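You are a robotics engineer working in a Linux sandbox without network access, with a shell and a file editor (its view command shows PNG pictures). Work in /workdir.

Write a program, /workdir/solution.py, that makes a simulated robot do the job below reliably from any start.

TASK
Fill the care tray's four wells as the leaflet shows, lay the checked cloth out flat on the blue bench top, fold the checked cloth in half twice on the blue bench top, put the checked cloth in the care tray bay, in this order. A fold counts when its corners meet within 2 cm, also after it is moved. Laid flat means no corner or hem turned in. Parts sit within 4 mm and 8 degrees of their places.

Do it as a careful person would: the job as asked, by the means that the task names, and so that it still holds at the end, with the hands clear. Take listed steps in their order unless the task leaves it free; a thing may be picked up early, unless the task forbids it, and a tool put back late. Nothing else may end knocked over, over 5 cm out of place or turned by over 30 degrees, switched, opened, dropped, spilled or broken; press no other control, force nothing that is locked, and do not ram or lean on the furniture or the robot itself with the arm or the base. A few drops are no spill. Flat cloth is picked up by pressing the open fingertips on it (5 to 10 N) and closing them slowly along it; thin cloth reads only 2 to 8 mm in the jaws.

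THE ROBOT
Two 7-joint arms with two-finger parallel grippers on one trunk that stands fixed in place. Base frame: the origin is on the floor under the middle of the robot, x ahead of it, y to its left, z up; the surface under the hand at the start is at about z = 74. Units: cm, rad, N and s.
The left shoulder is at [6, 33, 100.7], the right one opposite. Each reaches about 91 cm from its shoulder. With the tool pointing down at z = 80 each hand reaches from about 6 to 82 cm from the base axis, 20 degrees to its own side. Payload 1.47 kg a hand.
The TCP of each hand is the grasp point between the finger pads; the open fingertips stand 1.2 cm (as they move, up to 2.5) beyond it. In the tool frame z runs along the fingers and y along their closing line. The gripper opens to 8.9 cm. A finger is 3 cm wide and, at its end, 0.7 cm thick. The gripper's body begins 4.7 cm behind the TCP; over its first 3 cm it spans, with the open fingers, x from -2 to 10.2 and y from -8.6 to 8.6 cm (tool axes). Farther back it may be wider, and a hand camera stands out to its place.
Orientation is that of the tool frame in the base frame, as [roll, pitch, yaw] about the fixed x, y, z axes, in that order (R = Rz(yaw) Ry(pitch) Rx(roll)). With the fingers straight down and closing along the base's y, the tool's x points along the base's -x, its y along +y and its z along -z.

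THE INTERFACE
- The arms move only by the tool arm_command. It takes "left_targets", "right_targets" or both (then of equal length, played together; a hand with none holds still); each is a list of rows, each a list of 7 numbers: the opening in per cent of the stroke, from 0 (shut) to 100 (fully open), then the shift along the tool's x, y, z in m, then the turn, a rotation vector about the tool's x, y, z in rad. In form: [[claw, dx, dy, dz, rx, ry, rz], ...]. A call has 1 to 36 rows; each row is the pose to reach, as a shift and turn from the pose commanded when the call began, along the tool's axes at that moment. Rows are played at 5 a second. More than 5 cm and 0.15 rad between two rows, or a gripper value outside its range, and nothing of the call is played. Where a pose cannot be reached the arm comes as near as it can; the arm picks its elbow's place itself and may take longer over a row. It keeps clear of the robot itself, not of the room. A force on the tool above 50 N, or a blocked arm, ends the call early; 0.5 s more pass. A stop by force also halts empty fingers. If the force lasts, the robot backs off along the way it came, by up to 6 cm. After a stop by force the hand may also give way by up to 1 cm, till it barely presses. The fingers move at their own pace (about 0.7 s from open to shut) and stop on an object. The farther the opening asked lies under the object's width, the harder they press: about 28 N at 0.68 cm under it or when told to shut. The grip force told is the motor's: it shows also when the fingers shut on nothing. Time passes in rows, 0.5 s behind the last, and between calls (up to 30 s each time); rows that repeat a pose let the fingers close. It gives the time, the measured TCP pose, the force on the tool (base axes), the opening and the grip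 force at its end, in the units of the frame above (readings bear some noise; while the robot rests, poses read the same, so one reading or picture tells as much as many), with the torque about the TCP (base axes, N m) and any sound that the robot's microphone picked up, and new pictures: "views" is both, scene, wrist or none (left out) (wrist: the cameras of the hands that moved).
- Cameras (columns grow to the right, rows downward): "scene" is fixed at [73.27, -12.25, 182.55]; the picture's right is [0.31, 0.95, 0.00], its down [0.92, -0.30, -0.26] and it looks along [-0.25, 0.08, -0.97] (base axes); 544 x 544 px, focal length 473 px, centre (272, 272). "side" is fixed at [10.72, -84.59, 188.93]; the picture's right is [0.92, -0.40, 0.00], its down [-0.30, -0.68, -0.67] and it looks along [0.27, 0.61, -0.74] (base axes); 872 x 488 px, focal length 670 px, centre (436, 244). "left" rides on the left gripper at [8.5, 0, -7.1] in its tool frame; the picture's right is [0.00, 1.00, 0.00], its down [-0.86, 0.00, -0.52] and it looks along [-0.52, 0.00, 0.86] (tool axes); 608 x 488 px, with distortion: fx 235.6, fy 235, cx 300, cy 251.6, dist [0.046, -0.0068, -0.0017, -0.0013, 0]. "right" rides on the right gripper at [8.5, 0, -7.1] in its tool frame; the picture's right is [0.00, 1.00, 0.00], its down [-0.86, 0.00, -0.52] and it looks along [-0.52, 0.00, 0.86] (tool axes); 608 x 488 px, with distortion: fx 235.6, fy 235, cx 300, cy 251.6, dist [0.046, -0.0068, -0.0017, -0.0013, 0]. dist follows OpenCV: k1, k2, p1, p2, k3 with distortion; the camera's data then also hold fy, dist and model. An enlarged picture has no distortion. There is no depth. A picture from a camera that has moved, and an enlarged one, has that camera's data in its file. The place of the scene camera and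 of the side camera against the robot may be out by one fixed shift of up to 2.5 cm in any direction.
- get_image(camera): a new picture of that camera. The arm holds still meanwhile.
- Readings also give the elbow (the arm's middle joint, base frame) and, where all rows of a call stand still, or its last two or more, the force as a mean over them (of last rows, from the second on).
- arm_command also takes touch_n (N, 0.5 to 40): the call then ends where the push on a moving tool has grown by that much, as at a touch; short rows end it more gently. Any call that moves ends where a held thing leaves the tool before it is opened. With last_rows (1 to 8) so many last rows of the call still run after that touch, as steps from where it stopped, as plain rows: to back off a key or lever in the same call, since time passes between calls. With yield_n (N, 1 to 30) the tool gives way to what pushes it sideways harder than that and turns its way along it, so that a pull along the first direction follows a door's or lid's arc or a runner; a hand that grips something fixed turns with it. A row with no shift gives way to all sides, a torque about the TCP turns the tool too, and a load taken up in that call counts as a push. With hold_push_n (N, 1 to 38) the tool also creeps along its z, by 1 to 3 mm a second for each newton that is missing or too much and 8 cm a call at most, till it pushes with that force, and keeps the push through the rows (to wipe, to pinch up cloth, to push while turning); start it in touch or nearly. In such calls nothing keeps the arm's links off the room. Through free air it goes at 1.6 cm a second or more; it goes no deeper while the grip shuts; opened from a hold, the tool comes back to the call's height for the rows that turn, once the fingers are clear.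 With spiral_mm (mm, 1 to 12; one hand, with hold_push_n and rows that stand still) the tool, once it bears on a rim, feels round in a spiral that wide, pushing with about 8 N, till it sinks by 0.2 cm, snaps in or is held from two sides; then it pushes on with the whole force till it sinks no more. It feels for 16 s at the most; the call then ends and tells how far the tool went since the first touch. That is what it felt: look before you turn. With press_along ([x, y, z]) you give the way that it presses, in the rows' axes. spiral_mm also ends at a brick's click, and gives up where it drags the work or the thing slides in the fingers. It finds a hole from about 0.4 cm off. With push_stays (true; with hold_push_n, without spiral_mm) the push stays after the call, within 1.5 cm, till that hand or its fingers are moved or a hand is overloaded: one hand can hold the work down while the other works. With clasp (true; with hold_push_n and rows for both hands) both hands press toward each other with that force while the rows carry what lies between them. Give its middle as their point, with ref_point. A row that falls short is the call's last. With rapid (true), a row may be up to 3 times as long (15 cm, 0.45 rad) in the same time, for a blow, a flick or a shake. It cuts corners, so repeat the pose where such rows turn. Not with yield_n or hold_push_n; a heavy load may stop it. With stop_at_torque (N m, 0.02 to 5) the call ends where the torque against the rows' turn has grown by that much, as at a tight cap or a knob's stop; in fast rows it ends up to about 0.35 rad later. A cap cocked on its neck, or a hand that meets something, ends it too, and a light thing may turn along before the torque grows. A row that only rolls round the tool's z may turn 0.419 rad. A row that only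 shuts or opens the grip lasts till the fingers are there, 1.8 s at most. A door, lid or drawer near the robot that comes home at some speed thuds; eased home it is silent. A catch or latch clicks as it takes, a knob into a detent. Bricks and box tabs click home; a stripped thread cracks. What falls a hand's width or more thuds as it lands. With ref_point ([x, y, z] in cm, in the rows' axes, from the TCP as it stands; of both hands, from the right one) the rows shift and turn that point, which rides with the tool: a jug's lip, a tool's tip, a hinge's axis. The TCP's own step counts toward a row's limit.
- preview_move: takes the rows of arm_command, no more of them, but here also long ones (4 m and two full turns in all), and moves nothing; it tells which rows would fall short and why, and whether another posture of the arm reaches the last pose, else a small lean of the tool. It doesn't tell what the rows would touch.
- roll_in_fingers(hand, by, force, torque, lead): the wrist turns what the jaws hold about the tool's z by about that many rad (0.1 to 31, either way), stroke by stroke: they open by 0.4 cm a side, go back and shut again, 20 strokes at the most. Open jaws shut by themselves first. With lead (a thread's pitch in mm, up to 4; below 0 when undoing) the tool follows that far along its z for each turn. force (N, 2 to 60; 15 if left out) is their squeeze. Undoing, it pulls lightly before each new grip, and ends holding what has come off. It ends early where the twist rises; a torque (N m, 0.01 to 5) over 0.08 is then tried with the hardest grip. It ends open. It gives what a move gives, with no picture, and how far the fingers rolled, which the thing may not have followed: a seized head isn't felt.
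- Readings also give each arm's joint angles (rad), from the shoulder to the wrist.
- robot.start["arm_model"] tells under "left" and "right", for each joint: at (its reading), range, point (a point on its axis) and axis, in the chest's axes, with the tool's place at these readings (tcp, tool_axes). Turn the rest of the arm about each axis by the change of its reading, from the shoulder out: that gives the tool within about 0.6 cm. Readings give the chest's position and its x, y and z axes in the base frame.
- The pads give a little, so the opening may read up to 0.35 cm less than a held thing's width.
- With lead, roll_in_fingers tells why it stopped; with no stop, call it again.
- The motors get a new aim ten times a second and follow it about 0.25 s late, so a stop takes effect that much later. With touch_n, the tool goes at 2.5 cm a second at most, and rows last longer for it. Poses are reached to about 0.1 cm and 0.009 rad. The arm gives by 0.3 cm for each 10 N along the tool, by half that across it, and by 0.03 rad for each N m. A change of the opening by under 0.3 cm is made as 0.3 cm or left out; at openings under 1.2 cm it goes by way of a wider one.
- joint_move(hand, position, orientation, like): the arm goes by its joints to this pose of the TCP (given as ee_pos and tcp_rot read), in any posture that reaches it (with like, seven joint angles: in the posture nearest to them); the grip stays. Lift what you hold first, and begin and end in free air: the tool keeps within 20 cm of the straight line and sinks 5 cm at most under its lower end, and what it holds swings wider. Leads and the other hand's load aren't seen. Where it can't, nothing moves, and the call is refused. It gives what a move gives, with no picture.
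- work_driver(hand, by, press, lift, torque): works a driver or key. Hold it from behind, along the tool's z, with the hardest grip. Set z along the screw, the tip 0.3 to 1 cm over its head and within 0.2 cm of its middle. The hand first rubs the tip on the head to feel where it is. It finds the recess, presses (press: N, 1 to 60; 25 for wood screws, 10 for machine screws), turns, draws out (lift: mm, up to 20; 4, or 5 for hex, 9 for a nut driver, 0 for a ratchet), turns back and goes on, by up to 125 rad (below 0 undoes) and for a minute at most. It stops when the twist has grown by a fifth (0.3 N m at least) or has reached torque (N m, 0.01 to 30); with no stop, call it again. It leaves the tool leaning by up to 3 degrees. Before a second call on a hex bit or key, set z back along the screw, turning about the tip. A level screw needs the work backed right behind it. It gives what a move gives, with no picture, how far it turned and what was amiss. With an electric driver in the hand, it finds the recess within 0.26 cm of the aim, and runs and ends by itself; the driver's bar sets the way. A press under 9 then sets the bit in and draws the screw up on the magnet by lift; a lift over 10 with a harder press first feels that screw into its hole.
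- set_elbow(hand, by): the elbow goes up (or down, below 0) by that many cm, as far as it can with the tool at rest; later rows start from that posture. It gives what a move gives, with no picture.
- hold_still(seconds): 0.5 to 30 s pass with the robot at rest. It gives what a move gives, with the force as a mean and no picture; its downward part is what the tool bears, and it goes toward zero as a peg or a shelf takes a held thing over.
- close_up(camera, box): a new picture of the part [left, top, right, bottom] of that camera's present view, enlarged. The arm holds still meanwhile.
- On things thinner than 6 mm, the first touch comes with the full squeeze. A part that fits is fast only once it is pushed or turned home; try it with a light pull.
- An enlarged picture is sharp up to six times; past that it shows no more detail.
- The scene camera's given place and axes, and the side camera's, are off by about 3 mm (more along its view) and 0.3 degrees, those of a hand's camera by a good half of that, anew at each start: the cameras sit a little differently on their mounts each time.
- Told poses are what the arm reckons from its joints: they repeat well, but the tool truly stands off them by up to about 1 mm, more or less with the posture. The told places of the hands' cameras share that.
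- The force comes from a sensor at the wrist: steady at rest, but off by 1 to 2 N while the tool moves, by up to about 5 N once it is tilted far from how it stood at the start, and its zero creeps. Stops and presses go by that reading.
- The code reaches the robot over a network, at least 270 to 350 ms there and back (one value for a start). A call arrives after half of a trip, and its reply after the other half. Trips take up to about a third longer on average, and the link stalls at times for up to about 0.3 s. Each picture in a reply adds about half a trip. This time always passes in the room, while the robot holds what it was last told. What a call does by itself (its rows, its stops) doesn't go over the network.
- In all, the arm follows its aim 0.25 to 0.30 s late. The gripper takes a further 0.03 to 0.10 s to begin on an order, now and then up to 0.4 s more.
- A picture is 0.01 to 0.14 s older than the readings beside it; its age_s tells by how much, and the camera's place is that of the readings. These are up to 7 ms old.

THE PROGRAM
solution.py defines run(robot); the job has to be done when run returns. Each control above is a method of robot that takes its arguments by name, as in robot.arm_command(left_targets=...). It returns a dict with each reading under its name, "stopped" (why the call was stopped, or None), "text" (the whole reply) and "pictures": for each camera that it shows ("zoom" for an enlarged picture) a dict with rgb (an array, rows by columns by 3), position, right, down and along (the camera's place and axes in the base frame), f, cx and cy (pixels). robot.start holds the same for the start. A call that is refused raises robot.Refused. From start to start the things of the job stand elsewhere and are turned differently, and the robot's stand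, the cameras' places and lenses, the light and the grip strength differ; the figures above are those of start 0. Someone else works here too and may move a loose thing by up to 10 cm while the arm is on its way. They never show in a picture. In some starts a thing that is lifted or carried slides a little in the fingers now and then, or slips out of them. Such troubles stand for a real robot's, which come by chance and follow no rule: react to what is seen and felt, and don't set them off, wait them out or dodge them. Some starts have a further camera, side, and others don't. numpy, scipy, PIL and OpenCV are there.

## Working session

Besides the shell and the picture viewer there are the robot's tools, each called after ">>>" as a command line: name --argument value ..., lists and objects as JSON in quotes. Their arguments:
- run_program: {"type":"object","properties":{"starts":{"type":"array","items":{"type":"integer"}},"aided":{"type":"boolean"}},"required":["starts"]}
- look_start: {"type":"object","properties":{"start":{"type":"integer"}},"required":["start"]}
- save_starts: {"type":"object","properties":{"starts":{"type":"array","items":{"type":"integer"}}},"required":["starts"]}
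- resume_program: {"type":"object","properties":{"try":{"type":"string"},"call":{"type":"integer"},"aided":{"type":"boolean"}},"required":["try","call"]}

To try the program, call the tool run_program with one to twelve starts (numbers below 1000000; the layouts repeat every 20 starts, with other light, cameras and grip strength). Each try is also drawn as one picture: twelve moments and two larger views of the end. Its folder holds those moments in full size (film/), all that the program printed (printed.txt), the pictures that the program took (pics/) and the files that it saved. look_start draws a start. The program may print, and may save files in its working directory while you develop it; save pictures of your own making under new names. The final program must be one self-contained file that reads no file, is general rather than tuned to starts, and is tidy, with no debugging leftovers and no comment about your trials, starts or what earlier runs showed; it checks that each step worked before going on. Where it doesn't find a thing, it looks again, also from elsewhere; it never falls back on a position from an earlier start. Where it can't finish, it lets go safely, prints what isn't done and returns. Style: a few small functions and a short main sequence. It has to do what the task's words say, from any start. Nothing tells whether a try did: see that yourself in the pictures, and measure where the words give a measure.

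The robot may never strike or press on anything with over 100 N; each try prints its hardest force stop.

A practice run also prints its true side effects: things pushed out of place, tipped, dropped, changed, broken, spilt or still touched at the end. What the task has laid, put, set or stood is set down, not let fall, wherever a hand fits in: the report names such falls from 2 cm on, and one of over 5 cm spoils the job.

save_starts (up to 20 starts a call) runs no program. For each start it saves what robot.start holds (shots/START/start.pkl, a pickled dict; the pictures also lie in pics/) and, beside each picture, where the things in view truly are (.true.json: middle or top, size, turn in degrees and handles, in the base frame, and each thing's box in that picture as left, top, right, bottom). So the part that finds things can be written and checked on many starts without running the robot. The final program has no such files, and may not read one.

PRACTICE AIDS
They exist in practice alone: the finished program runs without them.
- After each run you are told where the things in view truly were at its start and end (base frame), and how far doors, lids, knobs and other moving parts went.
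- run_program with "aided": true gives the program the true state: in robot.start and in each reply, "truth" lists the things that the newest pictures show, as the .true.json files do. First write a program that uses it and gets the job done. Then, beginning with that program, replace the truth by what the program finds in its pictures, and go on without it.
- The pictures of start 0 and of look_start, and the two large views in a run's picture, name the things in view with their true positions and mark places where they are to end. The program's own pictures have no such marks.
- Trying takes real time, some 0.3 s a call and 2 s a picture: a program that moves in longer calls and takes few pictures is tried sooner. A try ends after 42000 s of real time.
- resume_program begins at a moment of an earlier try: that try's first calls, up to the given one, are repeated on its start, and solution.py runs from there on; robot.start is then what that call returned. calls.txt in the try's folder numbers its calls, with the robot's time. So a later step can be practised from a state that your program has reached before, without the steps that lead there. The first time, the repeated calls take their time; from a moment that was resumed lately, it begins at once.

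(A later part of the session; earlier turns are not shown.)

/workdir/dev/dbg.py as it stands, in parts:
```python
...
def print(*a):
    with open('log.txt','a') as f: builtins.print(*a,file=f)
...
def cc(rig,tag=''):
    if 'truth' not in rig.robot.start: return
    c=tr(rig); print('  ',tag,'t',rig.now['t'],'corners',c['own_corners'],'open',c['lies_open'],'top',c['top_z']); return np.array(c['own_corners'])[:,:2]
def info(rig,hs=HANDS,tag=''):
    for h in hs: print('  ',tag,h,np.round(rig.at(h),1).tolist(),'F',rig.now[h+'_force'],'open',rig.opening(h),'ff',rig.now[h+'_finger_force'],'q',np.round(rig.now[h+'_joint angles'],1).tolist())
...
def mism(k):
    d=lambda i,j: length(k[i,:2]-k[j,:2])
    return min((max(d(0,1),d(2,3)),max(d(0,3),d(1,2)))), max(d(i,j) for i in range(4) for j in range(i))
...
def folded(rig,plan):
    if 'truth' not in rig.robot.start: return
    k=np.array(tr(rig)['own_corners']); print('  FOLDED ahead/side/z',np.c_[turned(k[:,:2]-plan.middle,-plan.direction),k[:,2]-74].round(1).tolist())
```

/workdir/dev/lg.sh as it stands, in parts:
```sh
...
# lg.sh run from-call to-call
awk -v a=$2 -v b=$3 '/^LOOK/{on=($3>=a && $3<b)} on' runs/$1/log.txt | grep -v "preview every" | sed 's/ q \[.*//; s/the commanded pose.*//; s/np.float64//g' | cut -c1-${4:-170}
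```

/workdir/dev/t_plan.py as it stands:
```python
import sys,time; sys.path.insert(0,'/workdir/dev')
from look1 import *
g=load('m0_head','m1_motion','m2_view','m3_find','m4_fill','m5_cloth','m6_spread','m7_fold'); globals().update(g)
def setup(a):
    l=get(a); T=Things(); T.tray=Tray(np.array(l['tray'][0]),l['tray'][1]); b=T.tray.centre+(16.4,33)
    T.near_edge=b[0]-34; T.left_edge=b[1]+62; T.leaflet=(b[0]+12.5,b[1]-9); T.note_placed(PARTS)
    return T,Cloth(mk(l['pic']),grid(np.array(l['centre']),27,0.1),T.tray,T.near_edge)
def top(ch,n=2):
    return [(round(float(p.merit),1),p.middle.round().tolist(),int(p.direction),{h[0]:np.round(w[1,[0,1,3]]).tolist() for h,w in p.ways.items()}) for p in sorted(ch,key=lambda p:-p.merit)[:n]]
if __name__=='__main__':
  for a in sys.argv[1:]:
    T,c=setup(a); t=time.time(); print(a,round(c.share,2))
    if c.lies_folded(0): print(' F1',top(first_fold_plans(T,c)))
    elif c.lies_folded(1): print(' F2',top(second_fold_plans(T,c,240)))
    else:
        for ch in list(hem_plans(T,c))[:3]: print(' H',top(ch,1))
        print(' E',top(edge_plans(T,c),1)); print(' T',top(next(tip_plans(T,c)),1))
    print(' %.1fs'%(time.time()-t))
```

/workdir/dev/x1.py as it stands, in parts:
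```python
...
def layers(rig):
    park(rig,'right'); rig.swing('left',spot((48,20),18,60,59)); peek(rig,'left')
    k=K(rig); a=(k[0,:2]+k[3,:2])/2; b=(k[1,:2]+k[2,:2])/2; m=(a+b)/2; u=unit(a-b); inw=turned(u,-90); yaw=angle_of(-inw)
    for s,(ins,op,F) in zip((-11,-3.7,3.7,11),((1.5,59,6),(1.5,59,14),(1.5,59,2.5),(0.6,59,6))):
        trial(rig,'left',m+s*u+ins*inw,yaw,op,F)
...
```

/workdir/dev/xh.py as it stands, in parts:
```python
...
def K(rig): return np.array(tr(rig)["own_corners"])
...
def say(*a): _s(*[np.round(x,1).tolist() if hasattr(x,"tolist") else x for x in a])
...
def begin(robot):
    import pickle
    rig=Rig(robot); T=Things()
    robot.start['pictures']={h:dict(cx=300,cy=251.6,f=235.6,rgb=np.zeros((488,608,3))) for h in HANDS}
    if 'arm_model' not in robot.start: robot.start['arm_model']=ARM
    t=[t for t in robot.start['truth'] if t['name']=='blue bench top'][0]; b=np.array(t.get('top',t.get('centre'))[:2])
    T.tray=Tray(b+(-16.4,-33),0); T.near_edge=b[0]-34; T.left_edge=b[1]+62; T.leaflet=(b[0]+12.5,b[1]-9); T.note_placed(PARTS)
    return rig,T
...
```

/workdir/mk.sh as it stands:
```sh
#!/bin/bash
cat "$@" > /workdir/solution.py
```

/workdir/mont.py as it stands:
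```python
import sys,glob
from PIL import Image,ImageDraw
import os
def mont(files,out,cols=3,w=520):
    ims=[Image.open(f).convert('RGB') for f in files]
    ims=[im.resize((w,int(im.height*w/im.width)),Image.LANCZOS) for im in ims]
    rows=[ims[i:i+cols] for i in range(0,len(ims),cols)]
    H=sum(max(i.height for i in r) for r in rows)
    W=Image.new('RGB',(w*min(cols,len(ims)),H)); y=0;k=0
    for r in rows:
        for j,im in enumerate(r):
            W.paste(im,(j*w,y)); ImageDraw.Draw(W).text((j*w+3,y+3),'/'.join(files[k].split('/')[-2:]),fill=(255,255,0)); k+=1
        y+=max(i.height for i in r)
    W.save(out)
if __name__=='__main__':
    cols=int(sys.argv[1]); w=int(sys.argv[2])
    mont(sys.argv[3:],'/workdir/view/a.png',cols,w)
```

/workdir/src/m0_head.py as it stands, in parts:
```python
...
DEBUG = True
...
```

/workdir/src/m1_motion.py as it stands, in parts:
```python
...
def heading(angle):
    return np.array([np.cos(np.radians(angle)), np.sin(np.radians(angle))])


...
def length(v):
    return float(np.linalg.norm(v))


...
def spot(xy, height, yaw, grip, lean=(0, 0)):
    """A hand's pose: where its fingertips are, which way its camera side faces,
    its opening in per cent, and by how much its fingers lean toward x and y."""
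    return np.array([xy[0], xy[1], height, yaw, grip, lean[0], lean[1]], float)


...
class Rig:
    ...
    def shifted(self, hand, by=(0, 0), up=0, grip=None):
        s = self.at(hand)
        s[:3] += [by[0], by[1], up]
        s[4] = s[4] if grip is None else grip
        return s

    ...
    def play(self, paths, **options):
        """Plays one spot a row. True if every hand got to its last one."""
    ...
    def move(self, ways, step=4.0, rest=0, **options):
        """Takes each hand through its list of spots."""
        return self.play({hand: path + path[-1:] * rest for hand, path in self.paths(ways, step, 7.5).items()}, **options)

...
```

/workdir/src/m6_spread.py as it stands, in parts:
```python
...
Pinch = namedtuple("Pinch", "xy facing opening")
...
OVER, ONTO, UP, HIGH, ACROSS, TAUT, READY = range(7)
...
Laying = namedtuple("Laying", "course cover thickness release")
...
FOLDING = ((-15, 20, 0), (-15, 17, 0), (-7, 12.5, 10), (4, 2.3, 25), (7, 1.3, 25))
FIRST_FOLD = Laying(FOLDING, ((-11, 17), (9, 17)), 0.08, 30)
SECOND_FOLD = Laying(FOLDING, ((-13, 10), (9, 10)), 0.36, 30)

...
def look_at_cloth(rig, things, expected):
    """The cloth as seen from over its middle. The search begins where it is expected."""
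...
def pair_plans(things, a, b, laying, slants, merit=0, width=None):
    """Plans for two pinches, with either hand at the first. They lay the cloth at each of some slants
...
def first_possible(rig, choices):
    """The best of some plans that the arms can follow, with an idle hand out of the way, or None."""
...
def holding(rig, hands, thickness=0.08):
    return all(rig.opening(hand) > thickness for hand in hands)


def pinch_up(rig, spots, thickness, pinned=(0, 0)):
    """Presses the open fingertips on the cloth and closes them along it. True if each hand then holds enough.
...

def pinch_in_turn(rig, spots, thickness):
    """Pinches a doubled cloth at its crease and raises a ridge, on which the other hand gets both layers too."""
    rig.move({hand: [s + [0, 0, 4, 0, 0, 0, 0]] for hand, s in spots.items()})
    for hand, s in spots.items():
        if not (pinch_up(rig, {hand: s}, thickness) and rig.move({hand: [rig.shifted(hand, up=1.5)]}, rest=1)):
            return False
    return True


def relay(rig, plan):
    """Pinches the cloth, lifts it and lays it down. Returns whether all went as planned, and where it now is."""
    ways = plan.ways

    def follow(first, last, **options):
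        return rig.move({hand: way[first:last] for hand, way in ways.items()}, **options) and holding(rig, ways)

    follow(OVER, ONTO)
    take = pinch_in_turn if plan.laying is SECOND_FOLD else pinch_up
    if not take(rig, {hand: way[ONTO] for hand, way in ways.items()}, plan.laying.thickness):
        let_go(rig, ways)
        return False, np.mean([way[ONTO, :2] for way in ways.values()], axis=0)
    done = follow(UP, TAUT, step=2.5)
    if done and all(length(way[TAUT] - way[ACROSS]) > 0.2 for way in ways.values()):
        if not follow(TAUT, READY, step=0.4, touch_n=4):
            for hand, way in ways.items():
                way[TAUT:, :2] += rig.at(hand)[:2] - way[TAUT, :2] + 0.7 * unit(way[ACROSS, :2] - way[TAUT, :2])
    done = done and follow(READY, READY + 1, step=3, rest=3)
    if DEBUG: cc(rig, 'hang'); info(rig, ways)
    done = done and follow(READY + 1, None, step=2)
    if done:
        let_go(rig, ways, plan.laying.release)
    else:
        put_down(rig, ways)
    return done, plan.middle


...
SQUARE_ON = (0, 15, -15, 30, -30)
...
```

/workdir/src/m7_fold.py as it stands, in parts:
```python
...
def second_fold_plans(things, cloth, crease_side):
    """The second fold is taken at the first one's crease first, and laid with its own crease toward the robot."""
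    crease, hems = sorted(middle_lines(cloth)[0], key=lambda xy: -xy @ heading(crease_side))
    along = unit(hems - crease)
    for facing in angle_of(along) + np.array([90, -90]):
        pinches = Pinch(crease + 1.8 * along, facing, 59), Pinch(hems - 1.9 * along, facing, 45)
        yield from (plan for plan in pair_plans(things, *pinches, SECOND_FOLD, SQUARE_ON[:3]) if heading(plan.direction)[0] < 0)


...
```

```bash
cd /workdir && grep -H -B1 "FOLDED" runs/04[45]_*/log.txt runs/039*/log.txt | grep -v '^--' | sed 's/runs\///; s/\/log.txt//; s/FOLDED ahead\/side\/z//' | paste - - | awk '{$1=$1};1' | cut -c1-200; cat runs/048_start41/log.txt | cut -c1-250 | head -40
```

```text
045_start41-FOLD1 120 045_start41: [[-8.2, 16.8, 0.2], [-7.9, -16.5, 0.2], [-7.6, -16.8, 0.1], [-7.9, 16.6, 0.1]]
045_start41-FOLD2 FAILED 180 045_start41: [[9.4, 14.4, 0.2], [-17.0, -1.6, 0.2], [-17.6, -3.3, 0.1], [10.8, 13.8, 0.1]]
045_start41-FOLD1 120 045_start41: [[-7.8, 17.1, 0.2], [-7.8, 16.4, 0.1], [-7.8, -17.2, 0.1], [-8.0, -16.5, 0.2]]
045_start41-FOLD2 FAILED 180 045_start41: [[9.6, 14.0, 0.3], [10.8, 13.5, 0.3], [-17.8, -3.5, 0.1], [-16.8, -1.9, 0.2]]
045_start47-FOLD1 240 045_start47: [[-8.1, 16.9, 0.4], [-8.0, -16.7, 0.2], [-7.8, -16.9, 0.1], [-7.9, 16.6, 0.1]]
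045_start47-FOLD2 FAILED 180 045_start47: [[-17.6, 1.6, 0.4], [10.4, -13.9, 0.2], [10.6, -13.8, 0.1], [-17.3, 1.7, 0.1]]
045_start47-FOLD1 240 045_start47: [[-7.9, 16.9, 0.4], [-8.1, -16.8, 0.2], [-8.0, -17.0, 0.1], [-7.9, 16.8, 0.1]]
045_start47-FOLD2 180 045_start47: [[-8.3, -6.2, 0.7], [-6.6, -7.9, 0.1], [-8.3, -7.7, 0.1], [-8.6, -6.5, 0.2]]
045_start50-FOLD1 120 045_start50: [[-8.2, 17.0, 0.3], [-8.0, -16.7, 0.1], [-7.4, -16.9, 0.1], [-8.0, 16.1, 0.1]]
045_start50-FOLD2 FAILED 180 045_start50: [[7.0, 14.5, 0.3], [-20.4, -2.7, 0.1], [-20.7, -3.6, 0.1], [7.4, 14.0, 0.1]]
045_start50-FOLD1 120 045_start50: [[-7.6, -17.0, 0.1], [-8.1, -16.5, 0.2], [-7.9, 17.1, 0.2], [-6.0, 14.6, 0.1]]
045_start50-FOLD2 180 045_start50: [[-8.5, 7.9, 0.6], [-8.3, 8.0, 0.7], [-6.8, 8.2, 0.1], [-6.4, 6.1, 0.4]]
045_start51-FOLD1 120 045_start51: [[-8.0, 17.0, 0.7], [-7.9, -16.1, 0.3], [-7.9, -16.9, 0.1], [-8.0, 16.9, 0.4]]
045_start51-FOLD2 180 045_start51: [[-6.8, 8.5, 0.1], [-8.1, 7.7, 0.4], [-8.7, 7.9, 0.2], [-8.3, 7.4, 0.1]]
045_start52-FOLD1 120 045_start52: [[-8.0, 16.9, 0.3], [-8.0, -16.8, 0.6], [-7.6, -17.0, 0.5], [-7.9, 16.7, 0.1]]
045_start52-FOLD2 180 045_start52: [[-6.7, 8.5, 0.1], [-8.2, 8.3, 0.8], [-8.6, 8.3, 0.7], [-8.4, 7.9, 0.3]]
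045_start53-FOLD1 120 045_start53: [[-8.2, 17.2, 0.8], [-8.1, -16.4, 0.3], [-7.9, -16.9, 0.1], [-7.7, 16.5, 0.4]]
045_start53-FOLD2 FAILED 180 045_start53: [[8.5, 14.4, 0.9], [-19.3, -0.7, 0.3], [-20.3, -1.6, 0.1], [8.4, 13.9, 0.6]]
045_start53-FOLD1 120 045_start53: [[-8.0, 16.8, 1.0], [-8.0, -16.5, 0.3], [-7.4, -16.5, 0.1], [-7.5, 16.9, 0.8]]
045_start53-FOLD2 180 045_start53: [[-6.5, 9.1, 0.1], [-8.0, 8.9, 0.5], [-8.0, 8.3, 0.2], [-8.3, 8.0, 0.1]]
045_start55-FOLD1 120 045_start55: [[-8.1, 16.7, 0.4], [-8.0, -16.8, 0.1], [-7.8, -17.1, 0.1], [-7.9, 16.5, 0.1]]
045_start55-FOLD1 120 045_start55: [[-7.9, 17.0, 0.3], [-8.1, -16.5, 0.1], [-7.9, -17.1, 0.1], [-7.8, 16.4, 0.1]]
045_start55-FOLD1 120 045_start55: [[-8.3, 17.0, 0.3], [-8.2, -16.7, 0.2], [-8.0, -17.3, 0.1], [-8.1, 16.4, 0.1]]
045_start55-FOLD1 120 045_start55: [[-8.1, 17.2, 0.3], [-8.0, -16.4, 0.3], [-8.1, -16.9, 0.1], [-8.0, 16.7, 0.1]]
045_start55-FOLD2 FAILED 180 045_start55: [[7.3, 14.7, 0.3], [-20.3, -2.3, 0.3], [-20.9, -2.8, 0.1], [7.0, 14.4, 0.1]]
045_start56-FOLD1 240 045_start56: [[-7.8, -16.5, 0.9], [-8.0, -16.7, 0.1], [-7.8, 17.0, 0.1], [-8.0, 16.9, 0.3]]
045_start56-FOLD2 180 045_start56: [[-7.1, -8.2, 0.1], [-8.4, -7.8, 0.1], [-8.6, -7.9, 0.2], [-8.1, -8.0, 0.5]]
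[[-0.3, 16.8, 0.2], [-0.0, -16.6, 0.2], [0.3, -16.8, 0.1], [0.0, 16.6, 0.1]]
   pinch left [44.5, 19.9, 0.3, 120.1, 0.0, 0.0, -0.2] F [0.2, 0.0, 0.4] open 0.65 ff 5.0 q [-1.8, -0.4, 2.1, 2.4, 0.6, 0.6, 2.0]
0.65
2 [[1.3, 16.2, 0.2], [1.3, -16.3, 0.2], [1.7, -16.6, 0.1], [1.6, 16.0, 0.1]]
4 [[1.6, 15.7, 0.2], [1.8, -15.9, 0.2], [2.2, -16.1, 0.1], [1.9, 15.5, 0.1]]
6 [[2.2, 14.7, 0.2], [2.5, -15.0, 0.2], [2.9, -15.3, 0.1], [2.4, 14.5, 0.1]]
8 [[2.8, 13.2, 0.2], [3.3, -13.8, 0.2], [3.7, -14.2, 0.1], [3.1, 13.1, 0.1]]
```

```bash
cd /workdir && cp -r src src_048 && python3 - <<'E'
import re
p='src/m6_spread.py'; s=open(p).read()
old=s[s.index('def pinch_in_turn'):s.index('def relay')]
new='''def pinch_in_turn(rig, spots, thickness):
    """Pinches a doubled cloth at its crease and raises a ridge, round which the other hand gets both layers too."""
    (first, crease), (second, hems) = spots.items()
    rig.move({hand: [s + [0, 0, 6, 0, 0, 0, 0]] for hand, s in spots.items()})
    if not (pinch_up(rig, {first: crease}, thickness) and rig.move({first: [rig.shifted(first, up=RIDGE)]}, step=1)):
        return False
    if DEBUG: cc(rig, 'ridge')
    closing = [spot(hems[:2], 0.7, hems[3], grip, hems[5:]) for grip in (hems[4], 60, 45, 30, 15, 0, 0, 0, 0)]
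    rig.move({second: closing[:1]}, step=1.5) and rig.play({second: closing})
    if DEBUG: info(rig, spots, 'ridge'); cc(rig, 'closed')
    return holding(rig, spots, thickness)


'''
s=s.replace(old,new).replace('SECOND_FOLD = Laying(FOLDING, ((-13, 10), (9, 10)), 0.36, 30)','SECOND_FOLD = Laying(FOLDING, ((-13, 10), (9, 10)), 0.33, 30)\nRIDGE = 5.2')
s=s.replace("    done = done and follow(READY + 1, None, step=2)\n","    done = done and follow(READY + 1, None, step=2)\n    if DEBUG: cc(rig, 'laid')\n")
open(p,'w').write(s)
p='src/m7_fold.py'; s=open(p).read()
s=s.replace('''        pinches = Pinch(crease + 1.8 * along, facing, 59), Pinch(hems - 1.9 * along, facing, 45)
        yield from (plan for plan in pair_plans(things, *pinches, SECOND_FOLD, SQUARE_ON[:3]) if heading(plan.direction)[0] < 0)''','''        pinches = Pinch(crease + 1.8 * along, facing, 59), Pinch(hems - 3.3 * along, facing, 75)
        yield from (plan for plan in pair_plans(things, *pinches, SECOND_FOLD, SQUARE_ON[:3], width=length(hems - crease) - 3.3)
                    if heading(plan.direction)[0] < 0)''')
open(p,'w').write(s)
E
cat > dev/x7.py <<'E'
def run(robot):
    rig,T=begin(robot)
    cl=look_at_cloth(rig,T,K(rig)[:,:2].mean(0))
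    plan=first_possible(rig,second_fold_plans(T,cl,120))
    say(relay(rig,plan)); folded(rig,plan)
    cl=look_at_cloth(rig,T,plan.middle)
E
./mk.sh src/m[0-7]*.py dev/dbg.py dev/xh.py dev/x7.py; python3 dev/t_plan.py 045_41:157 2>&1 | tail -3; grep LOOK runs/045_start41/log.txt | cut -c1-50
```

```text
    return [l for l in pickle.load(open(f'/workdir/runs/{r}/looks.pkl','rb')) if l['call']==int(c)][0]
           ~~~~~~~~~~~~~~~~~~~~~~~~~~~~~~~~~~~~~~~~~~~~~~~~~~~~~~~~~~~~~~~~~~~~~~~~~~~~~~~~~~~~~~~~^^^
IndexError: list index out of range
LOOK call 75 t 162.5 area 29.2 true 0.28 [[42.7, 3
LOOK call 94 t 216.8 area 42.2 true 0.41 [[43.0, 2
LOOK call 112 t 267.4 area 68.7 true 0.67 [[52.1, 
LOOK call 129 t 317.7 area 92.9 true 0.93 [[61.0, 
LOOK call 138 t 338.5 area 98.7 true 0.99 [[66.8, 
LOOK call 156 t 381.2 area 50.6 true 0.51 [[37.5, 
LOOK call 176 t 430.5 area 48.0 true 0.48 [[38.6, 
LOOK call 196 t 479.9 area 51.7 true 0.52 [[44.0, 
LOOK call 210 t 513.4 area 52.1 true 0.51 [[44.0, 
LOOK call 224 t 546.7 area 54.0 true 0.55 [[43.5, 
LOOK call 244 t 602.8 area 56.2 true 0.56 [[52.5, 
LOOK call 261 t 650.0 area 61.3 true 0.61 [[63.6, 
LOOK call 279 t 698.3 area 80.9 true 0.81 [[64.1, 
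LOOK call 297 t 748.8 area 93.0 true 0.91 [[64.9, 
LOOK call 306 t 771.9 area 101.2 true 1.0 [[60.7, 
LOOK call 324 t 814.5 area 51.8 true 0.52 [[37.1, 
LOOK call 344 t 861.8 area 47.7 true 0.48 [[38.4, 
LOOK call 364 t 914.5 area 47.5 true 0.48 [[46.0, 
```

>>> resume_program --try "045_start41" --call 156 --aided true

```text
start 41: the program ran to its end; ended at 465 s after 27 calls; force stops 0; side effects: none; picture: runs/049_start41/film.png
truly, at the start (base frame, cm): flax oil bottle middle [58.6, -4.9, 78.9], turned -87.0 degrees; wax tin middle [47.1, -9.7, 75.7], turned -107.0 degrees; scouring salt jar middle [55.4, -44.1, 77.5], turned 109.0 degrees; pot brush middle [59.6, -28.4, 77.5], turned 105.0 degrees; checked cloth middle [46.2, 34.8, 75.7], its own corners [[42.7, 39.3, 74.1], [34.9, 35.6, 74.7], [52.8, 34.6, 74.7], [55.0, 43.1, 74.1]], 28% lying open; blue bench top top [53.0, 5.0, 74.0], turned -90.0 degrees; care tray bay top [33.5, -28.0, 74.6], turned -90.0 degrees; care tray middle [36.6, -28.0, 75.4], turned -90.0 degrees; leaflet middle [75.9, -28.8, 87.3], turned -90.0 degrees
truly, at the end (base frame, cm): flax oil bottle middle [47.8, -20.0, 80.3], turned -87.0 degrees; wax tin middle [47.5, -25.7, 77.1], turned 124.0 degrees; scouring salt jar middle [47.4, -31.3, 78.9], turned 112.0 degrees; pot brush middle [47.1, -36.6, 78.9], turned 110.0 degrees; checked cloth middle [45.7, 11.9, 74.9], its own corners [[51.9, 4.8, 74.1], [51.6, 2.4, 74.1], [51.7, 2.8, 74.1], [52.3, 4.4, 74.3]], 25% lying open; blue bench top top [53.0, 5.0, 74.0], turned -90.0 degrees; care tray bay top [33.7, -27.8, 74.6], turned -92.0 degrees
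4: 50% (0.4) (True, array([48., 14.])); 27: 25% (2.4)
```

```bash
cd /workdir && cut -c1-230 runs/049_start41/log.txt | sed 's/ q \[.*//'; ls runs/049_start41/pics; cat runs/049_start41/calls.txt | tail -30 | cut -c1-100
```

```text
LOOK call 4 t 385.8 area 50.5 true 0.51 [[37.5, -1.6, 74.2], [66.3, 15.3, 74.2], [66.4, 15.7, 74.1], [37.6, -1.2, 74.1]] sides [33.4 16.6 33.6 16.7] gaps [0.4 0.4 0.5 0.2] mism 0.4 33.7
   preview every row is in reach
  plan merit 1.4 [48. 14.] 180 {'left': [[45.0, 20.0, 120.0], [63.0, 20.0, 90.0], [41.0, 21.0, 90.0]], 'right': [[51.0, 10.0, 300.0], [63.0, 8.0, 270.0], [41.0, 7.0, 270.0]]}
   pinch left [44.8, 19.7, 0.2, 119.8, 0.0, 0.5, -0.1] F [0.5, -0.2, 0.8] open 0.65 ff 4.3
   ridge t 411.3 corners [[38.0, 1.4, 74.2], [64.0, 16.6, 74.2], [64.1, 17.1, 74.1], [38.1, 1.7, 74.1]] open 0.44 top 80.9
   ridge left [44.7, 19.6, 5.4, 119.9, 0.0, -0.0, -0.3] F [0.1, 0.1, -0.2] open 0.65 ff 4.1
   ridge right [50.6, 9.7, 0.8, -59.9, 0.0, -0.0, -0.1] F [-0.2, -0.2, 1.4] open 0.49 ff 27.6
   closed t 432.0 corners [[41.6, 1.8, 74.3], [61.8, 13.5, 74.2], [61.9, 13.7, 74.1], [41.6, 2.1, 74.1]] open 0.36 top 80.9
   STOP call 16 t=437.8 stopped in row 3 (right hand): the force on the tool changed by as much as was asked; the 
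   hang t 439.7 corners [[61.3, 6.6, 79.0], [62.6, 6.2, 79.4], [62.4, 6.5, 78.7], [62.3, 7.1, 78.7]] open 0.09 top 95.1
    left [62.9, 19.1, 17.0, 90.3, 0.0, -0.2, 0.2] F [0.1, 0.0, -0.2] open 0.65 ff 4.2
    right [62.9, 8.7, 16.9, -90.4, 0.0, 4.6, 3.5] F [0.0, -0.4, 0.2] open 0.49 ff 28.0
   laid t 445.4 corners [[51.7, 5.9, 74.1], [51.2, 3.6, 74.1], [51.4, 4.0, 74.1], [52.1, 5.5, 74.3]] open 0.2 top 79.0
(True, array([48., 14.]))
  FOLDED ahead/side/z [[-3.9, 9.2, 0.1], [-3.6, 11.6, 0.1], [-3.7, 11.2, 0.1], [-4.3, 9.6, 0.3]]
LOOK call 27 t 464.2 area 24.8 true 0.25 [[51.9, 4.8, 74.1], [51.6, 2.4, 74.1], [51.7, 2.8, 74.1], [52.3, 4.4, 74.3]] sides [16.1 16.9 16.4 16.9] gaps [0.4 0.5 0.8 0.3] mism 0.6 2.4
193_zoom.json
193_zoom.png
195_zoom.json
195_zoom.png
197_zoom.json
197_zoom.png
223_zoom.json
223_zoom.png
154 379.6 s joint_move
155 381.2 s arm_command
156 381.6 s close_up
157 383.0 s joint_move
158 383.4 s close_up
159 385.8 s joint_move
160 386.2 s close_up
161 388.0 s preview_move
162 392.8 s arm_command
163 394.8 s arm_command
164 395.9 s arm_command
165 398.2 s arm_command
166 407.7 s arm_command
167 409.2 s arm_command
168 411.3 s arm_command
169 413.8 s arm_command
170 432.0 s arm_command
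171 436.3 s arm_command
172 437.8 s arm_command
173 439.7 s arm_command
174 445.4 s arm_command
175 447.2 s arm_command
176 449.0 s arm_command
177 450.5 s arm_command
178 455.6 s joint_move
179 456.7 s arm_command
180 458.2 s arm_command
181 462.6 s joint_move
182 464.2 s arm_command
183 464.6 s close_up
```

```bash
cd /workdir && ls runs/049_start41/film; python3 mont.py 3 500 runs/049_start41/pics/223_zoom.png $(ls runs/049_start41/film/* | tail -5)
```

```text
00_381s.png
01_381s.png
02_408s.png
03_408s.png
04_408s.png
05_432s.png
06_432s.png
07_456s.png
08_456s.png
09_456s.png
10_465s.png
11_465s.png
```

View /workdir/view/a.png

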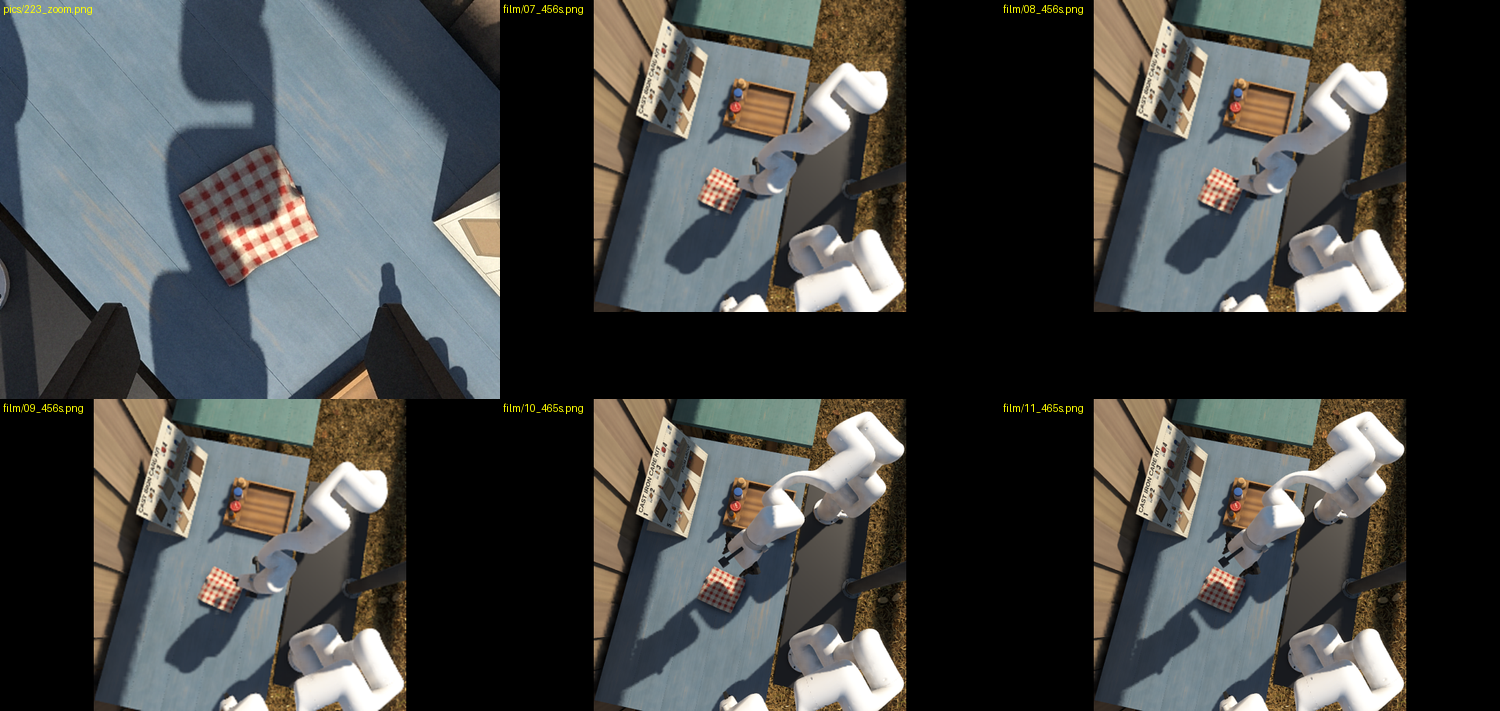

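```bash
cd /workdir && python3 - <<'E'
p='src/m6_spread.py'; s=open(p).read()
s=s.replace("closing = [spot(hems[:2], 0.7, hems[3], grip, hems[5:]) for grip in (hems[4], 60, 45, 30, 15, 0, 0, 0, 0)]","closing = [spot(hems[:2], 1.4, hems[3], grip, hems[5:]) for grip in (hems[4], 30, 0, 0)]").replace('RIDGE = 5.2','RIDGE = 4.7')
open(p,'w').write(s)
p='src/m7_fold.py'; s=open(p).read()
s=s.replace("facing, 59), Pinch(hems - 3.3 * along, facing, 75)","facing, 68), Pinch(hems - 3.2 * along, facing, 55)").replace("""SQUARE_ON[:3], width=length(hems - crease) - 3.3)
                    if""","SQUARE_ON[:3]) if")
open(p,'w').write(s)
E
cat > dev/x7.py <<'E'
def run(robot):
    rig,T=begin(robot)
    cl=look_at_cloth(rig,T,K(rig)[:,:2].mean(0)+(-4,6))
    plan=first_possible(rig,second_fold_plans(T,cl,120))
    say(relay(rig,plan)); folded(rig,plan)
    cl=look_at_cloth(rig,T,plan.middle)
E
./mk.sh src/m[0-7]*.py dev/dbg.py dev/xh.py dev/x7.py
```

```text
(no output)
```

>>> resume_program --try "045_start41" --call 156 --aided true

```text
start 41: the program ran to its end; ended at 453 s after 24 calls; force stops 0; side effects: none; picture: runs/050_start41/film.png
truly, at the start (base frame, cm): flax oil bottle middle [58.6, -4.9, 78.9], turned -87.0 degrees; wax tin middle [47.1, -9.7, 75.7], turned -107.0 degrees; scouring salt jar middle [55.4, -44.1, 77.5], turned 109.0 degrees; pot brush middle [59.6, -28.4, 77.5], turned 105.0 degrees; checked cloth middle [46.2, 34.8, 75.7], its own corners [[42.7, 39.3, 74.1], [34.9, 35.6, 74.7], [52.8, 34.6, 74.7], [55.0, 43.1, 74.1]], 28% lying open; blue bench top top [53.0, 5.0, 74.0], turned -90.0 degrees; care tray bay top [33.5, -28.0, 74.6], turned -90.0 degrees; care tray middle [36.6, -28.0, 75.4], turned -90.0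 degrees; leaflet middle [75.9, -28.8, 87.3], turned -90.0 degrees
truly, at the end (base frame, cm): flax oil bottle middle [47.8, -20.0, 80.3], turned -87.0 degrees; wax tin middle [47.5, -25.7, 77.1], turned 124.0 degrees; scouring salt jar middle [47.4, -31.3, 78.9], turned 112.0 degrees; pot brush middle [47.1, -36.6, 78.9], turned 110.0 degrees; checked cloth middle [46.4, 13.4, 74.6], its own corners [[53.6, 5.7, 74.1], [54.5, 5.4, 74.3], [55.0, 5.6, 74.1], [54.9, 7.1, 74.1]], 25% lying open; blue bench top top [53.0, 5.0, 74.0], turned -90.0 degrees; care tray bay top [33.7, -27.8, 74.6], turned -92.0 degrees
2: 51% (0.4) (True, array([48., 14.])); 24: 26% (1.9)
```

```bash
cd /workdir && cut -c1-200 runs/050_start41/log.txt | sed 's/ q \[.*//' | tail -n +3
```

```text
  plan merit 1.4 [48. 14.] 180 {'left': [[45.0, 20.0, 120.0], [63.0, 20.0, 90.0], [41.0, 20.0, 90.0]], 'right': [[51.0, 10.0, 300.0], [63.0, 8.0, 270.0], [41.0, 8.0, 270.0]]}
   pinch left [44.7, 19.7, 0.3, 120.4, 0.0, -0.0, -0.1] F [0.5, -0.1, 1.2] open 0.68 ff 2.9
   ridge t 407.9 corners [[37.7, 1.4, 74.3], [63.5, 18.3, 74.2], [63.6, 18.7, 74.1], [37.7, 1.7, 74.1]] open 0.43 top 80.8
   ridge left [44.7, 19.7, 4.9, 120.4, 0.0, -0.1, -0.0] F [0.3, -0.1, -0.1] open 0.49 ff 27.4
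   ridge right [50.6, 9.5, 1.4, -59.5, 0.0, 0.1, 0.0] F [-0.1, -0.1, 0.6] open 0.59 ff 4.4
   closed t 420.9 corners [[39.5, 1.6, 74.3], [62.3, 15.7, 74.2], [62.5, 16.0, 74.1], [39.5, 1.9, 74.1]] open 0.39 top 80.7
   hang t 427.0 corners [[61.9, 6.8, 77.6], [63.5, 6.8, 77.7], [63.1, 7.1, 76.9], [63.1, 7.7, 77.1]] open 0.09 top 94.3
    left [63.0, 19.9, 17.0, 90.0, 0.0, 0.1, 0.2] F [0.3, -0.2, 0.3] open 0.43 ff 28.2
    right [63.0, 8.2, 17.0, -90.2, 0.0, 4.7, 3.5] F [-0.1, -0.3, 0.2] open 0.56 ff 4.4
   laid t 432.8 corners [[53.5, 5.7, 74.1], [54.3, 5.4, 74.3], [54.8, 5.6, 74.1], [54.8, 7.1, 74.1]] open 0.23 top 78.3
(True, array([48., 14.]))
  FOLDED ahead/side/z [[-5.6, 8.3, 0.1], [-6.5, 8.6, 0.3], [-7.0, 8.4, 0.1], [-6.9, 6.9, 0.1]]
LOOK call 24 t 451.9 area 25.7 true 0.25 [[53.6, 5.7, 74.1], [54.5, 5.4, 74.3], [55.0, 5.6, 74.1], [54.9, 7.1, 74.1]] sides [16.7 16.6 17.2 17. ] gaps [0.2 0.4 0.2 0.5] mism 1.5 1.9
```

```bash
cd /workdir
cat > dev/x8.py <<'E'
def run(robot):
    rig,T=begin(robot)
    cl=look_at_cloth(rig,T,K(rig)[:,:2].mean(0)+(-4,6))
    plan=first_possible(rig,second_fold_plans(T,cl,120)); W=plan.ways
    rig.move({h:w[OVER:ONTO] for h,w in W.items()})
    pinch_in_turn(rig,{h:w[ONTO] for h,w in W.items()},0.3)
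    rig.move({h:w[UP:TAUT] for h,w in W.items()},step=2.5)
    def go(course,**o):
        return rig.move({h:[spot((53-a,w[-1,1]),z,w[-1,3],0,(l,0)) for a,z,l in course] for h,w in W.items()},**o)
    def rel(tag):
        k=K(rig); k-=k.mean(0); say('\n',tag,np.c_[-k[:,0],k[:,1:]],round(mism(k)[1],1))
    C={'A':((-15,17,0),(-7,12.5,10),(4,2.3,25),(7,1.3,25)),
       'B':((-17,17,0),(-15,12.3,0),(-7,11,10),(4,2.3,25),(7,1.3,25)),
       'C':((-15,17,0),(-13,13,20),(-7,11,30),(4,2.8,45),(7,1.8,45)),
       'D':((-15,17,0),(-7,12.5,10),(4,2.3,25),(7,1.3,25),(13,1.3,25))}
    for n in 'BCAD':
        c=C[n]; go(c[:1],step=2,rest=3); rel('hang')
        ok=go(c[1:],step=2,rest=1); rel(n+str(ok))
        if n!='D': go([(2,6,15),(-6,14,5),(-8,19,0)],step=2.5)
E
./mk.sh src/m[0-7]*.py dev/dbg.py dev/xh.py dev/x8.py
```

```text
(no output)
```

>>> resume_program --try "045_start41" --call 156 --aided true

```text
start 41: the program ran to its end; ended at 464 s after 24 calls; force stops 0; side effects: oiling cloth is still touched; picture: runs/051_start41/film.png
truly, at the start (base frame, cm): flax oil bottle middle [58.6, -4.9, 78.9], turned -87.0 degrees; wax tin middle [47.1, -9.7, 75.7], turned -107.0 degrees; scouring salt jar middle [55.4, -44.1, 77.5], turned 109.0 degrees; pot brush middle [59.6, -28.4, 77.5], turned 105.0 degrees; checked cloth middle [46.2, 34.8, 75.7], its own corners [[42.7, 39.3, 74.1], [34.9, 35.6, 74.7], [52.8, 34.6, 74.7], [55.0, 43.1, 74.1]], 28% lying open; blue bench top top [53.0, 5.0, 74.0], turned -90.0 degrees; care tray bay top [33.5, -28.0, 74.6], turned -90.0 degrees; care tray middle [36.6, -28.0, 75.4], turned -90.0 degrees; leaflet middle [75.9, -28.8, 87.3], turned -90.0 degrees
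truly, at the end (base frame, cm): flax oil bottle middle [47.8, -20.0, 80.3], turned -87.0 degrees; wax tin middle [47.5, -25.7, 77.1], turned 124.0 degrees; scouring salt jar middle [47.4, -31.3, 78.9], turned 112.0 degrees; pot brush middle [47.1, -36.6, 78.9], turned 110.0 degrees; checked cloth middle [45.8, 13.3, 74.7], its own corners [[52.3, 4.5, 74.1], [53.4, 6.1, 74.5], [54.0, 6.1, 74.2], [52.8, 4.2, 74.4]], 24% lying open; blue bench top top [53.0, 5.0, 74.0], turned -90.0 degrees; care tray bay top [33.7, -27.8, 74.6], turned -92.0 degrees; care tray middle [36.7, -27.9, 75.4], turned -92.0 degrees
2: 51% (0.4) 
 hang [[3.0, -0.3, -0.1], [-3.8, 0.7, 1.1], [-1.7, 0.3, -0.6], [2.4, -0.7, -0.4]] 6.9; 
 BTrue [[1.0, -1.2, -0.1], [0.0, 0.5, 0.3], [-0.9, 0.8, -0.1], [-0.2, -0.0, -0.1]] 2.8; 
 hang [[2.3, -0.8, 0.0], [-2.5, 0.8, 0.9], [-1.4, 0.8, -0.5], [1.5, -0.8, -0.4]] 5.0; 
 CTrue [[0.8, -0.8, -0.2], [0.1, 0.7, 0.2], [-1.0, 0.7, -0.0], [0.0, -0.6, 0.1]] 2.3; 
 hang [[2.4, -0.7, 0.0], [-2.6, 0.8, 0.9], [-1.5, 0.6, -0.6], [1.6, -0.9, -0.4]] 5.2; 
 ATrue [[0.8, -0.7, -0.2], [-0.2, 0.8, 0.2], [-0.8, 0.7, -0.0], [0.3, -0.9, 0.1]] 2.1; 
 hang [[2.6, -0.7, -0.0], [-2.6, 0.8, 0.9], [-2.0, 0.8, -0.4], [1.9, -0.9, -0.3]] 5.4; 
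 DTrue [[0.8, -0.7, -0.2], [-0.3, 0.9, 0.2], [-0.9, 0.9, -0.1], [0.3, -1.0, 0.1]] 2.3;
```

```bash
cd /workdir && cut -c1-200 runs/051_start41/log.txt | sed 's/ q \[.*//' | sed -n 3,9p; ls runs/051_start41/film; python3 - <<'E'
from PIL import Image
import glob
fs=sorted(glob.glob('/workdir/runs/051_start41/film/*'))
print(Image.open(fs[0]).size)
ims=[Image.open(f).crop((130,150,400,420)).resize((405,405),Image.LANCZOS) for f in fs[4:12]]
W=Image.new('RGB',(405*4,810))
for i,im in enumerate(ims): W.paste(im,(405*(i%4),405*(i//4)))
W.save('/workdir/view/a.png')
E
```

```text
  plan merit 1.4 [48. 14.] 180 {'left': [[45.0, 20.0, 120.0], [63.0, 20.0, 90.0], [41.0, 20.0, 90.0]], 'right': [[51.0, 10.0, 300.0], [63.0, 8.0, 270.0], [41.0, 8.0, 270.0]]}
   pinch left [44.7, 19.7, 0.2, 120.5, 0.0, -0.1, -0.0] F [-0.1, 0.0, 1.3] open 0.43 ff 27.9
   ridge t 408.2 corners [[37.5, 1.3, 74.3], [63.0, 19.2, 74.2], [63.0, 19.6, 74.1], [37.5, 1.6, 74.1]] open 0.43 top 80.6
   ridge left [44.7, 19.7, 4.9, 120.5, 0.0, 0.0, 0.0] F [0.1, -0.4, -0.2] open 0.43 ff 28.0
   ridge right [50.6, 9.6, 1.4, -59.9, 0.0, 0.1, 0.2] F [-0.2, -0.3, 0.3] open 0.49 ff 7.8
   closed t 421.2 corners [[39.7, 1.5, 74.3], [61.7, 16.6, 74.2], [61.9, 17.0, 74.1], [39.7, 1.8, 74.1]] open 0.38 top 80.6

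00_381s.png
01_381s.png
02_404s.png
03_404s.png
04_404s.png
05_428s.png
06_428s.png
07_454s.png
08_454s.png
09_454s.png
10_464s.png
11_464s.png
(640, 400)
```

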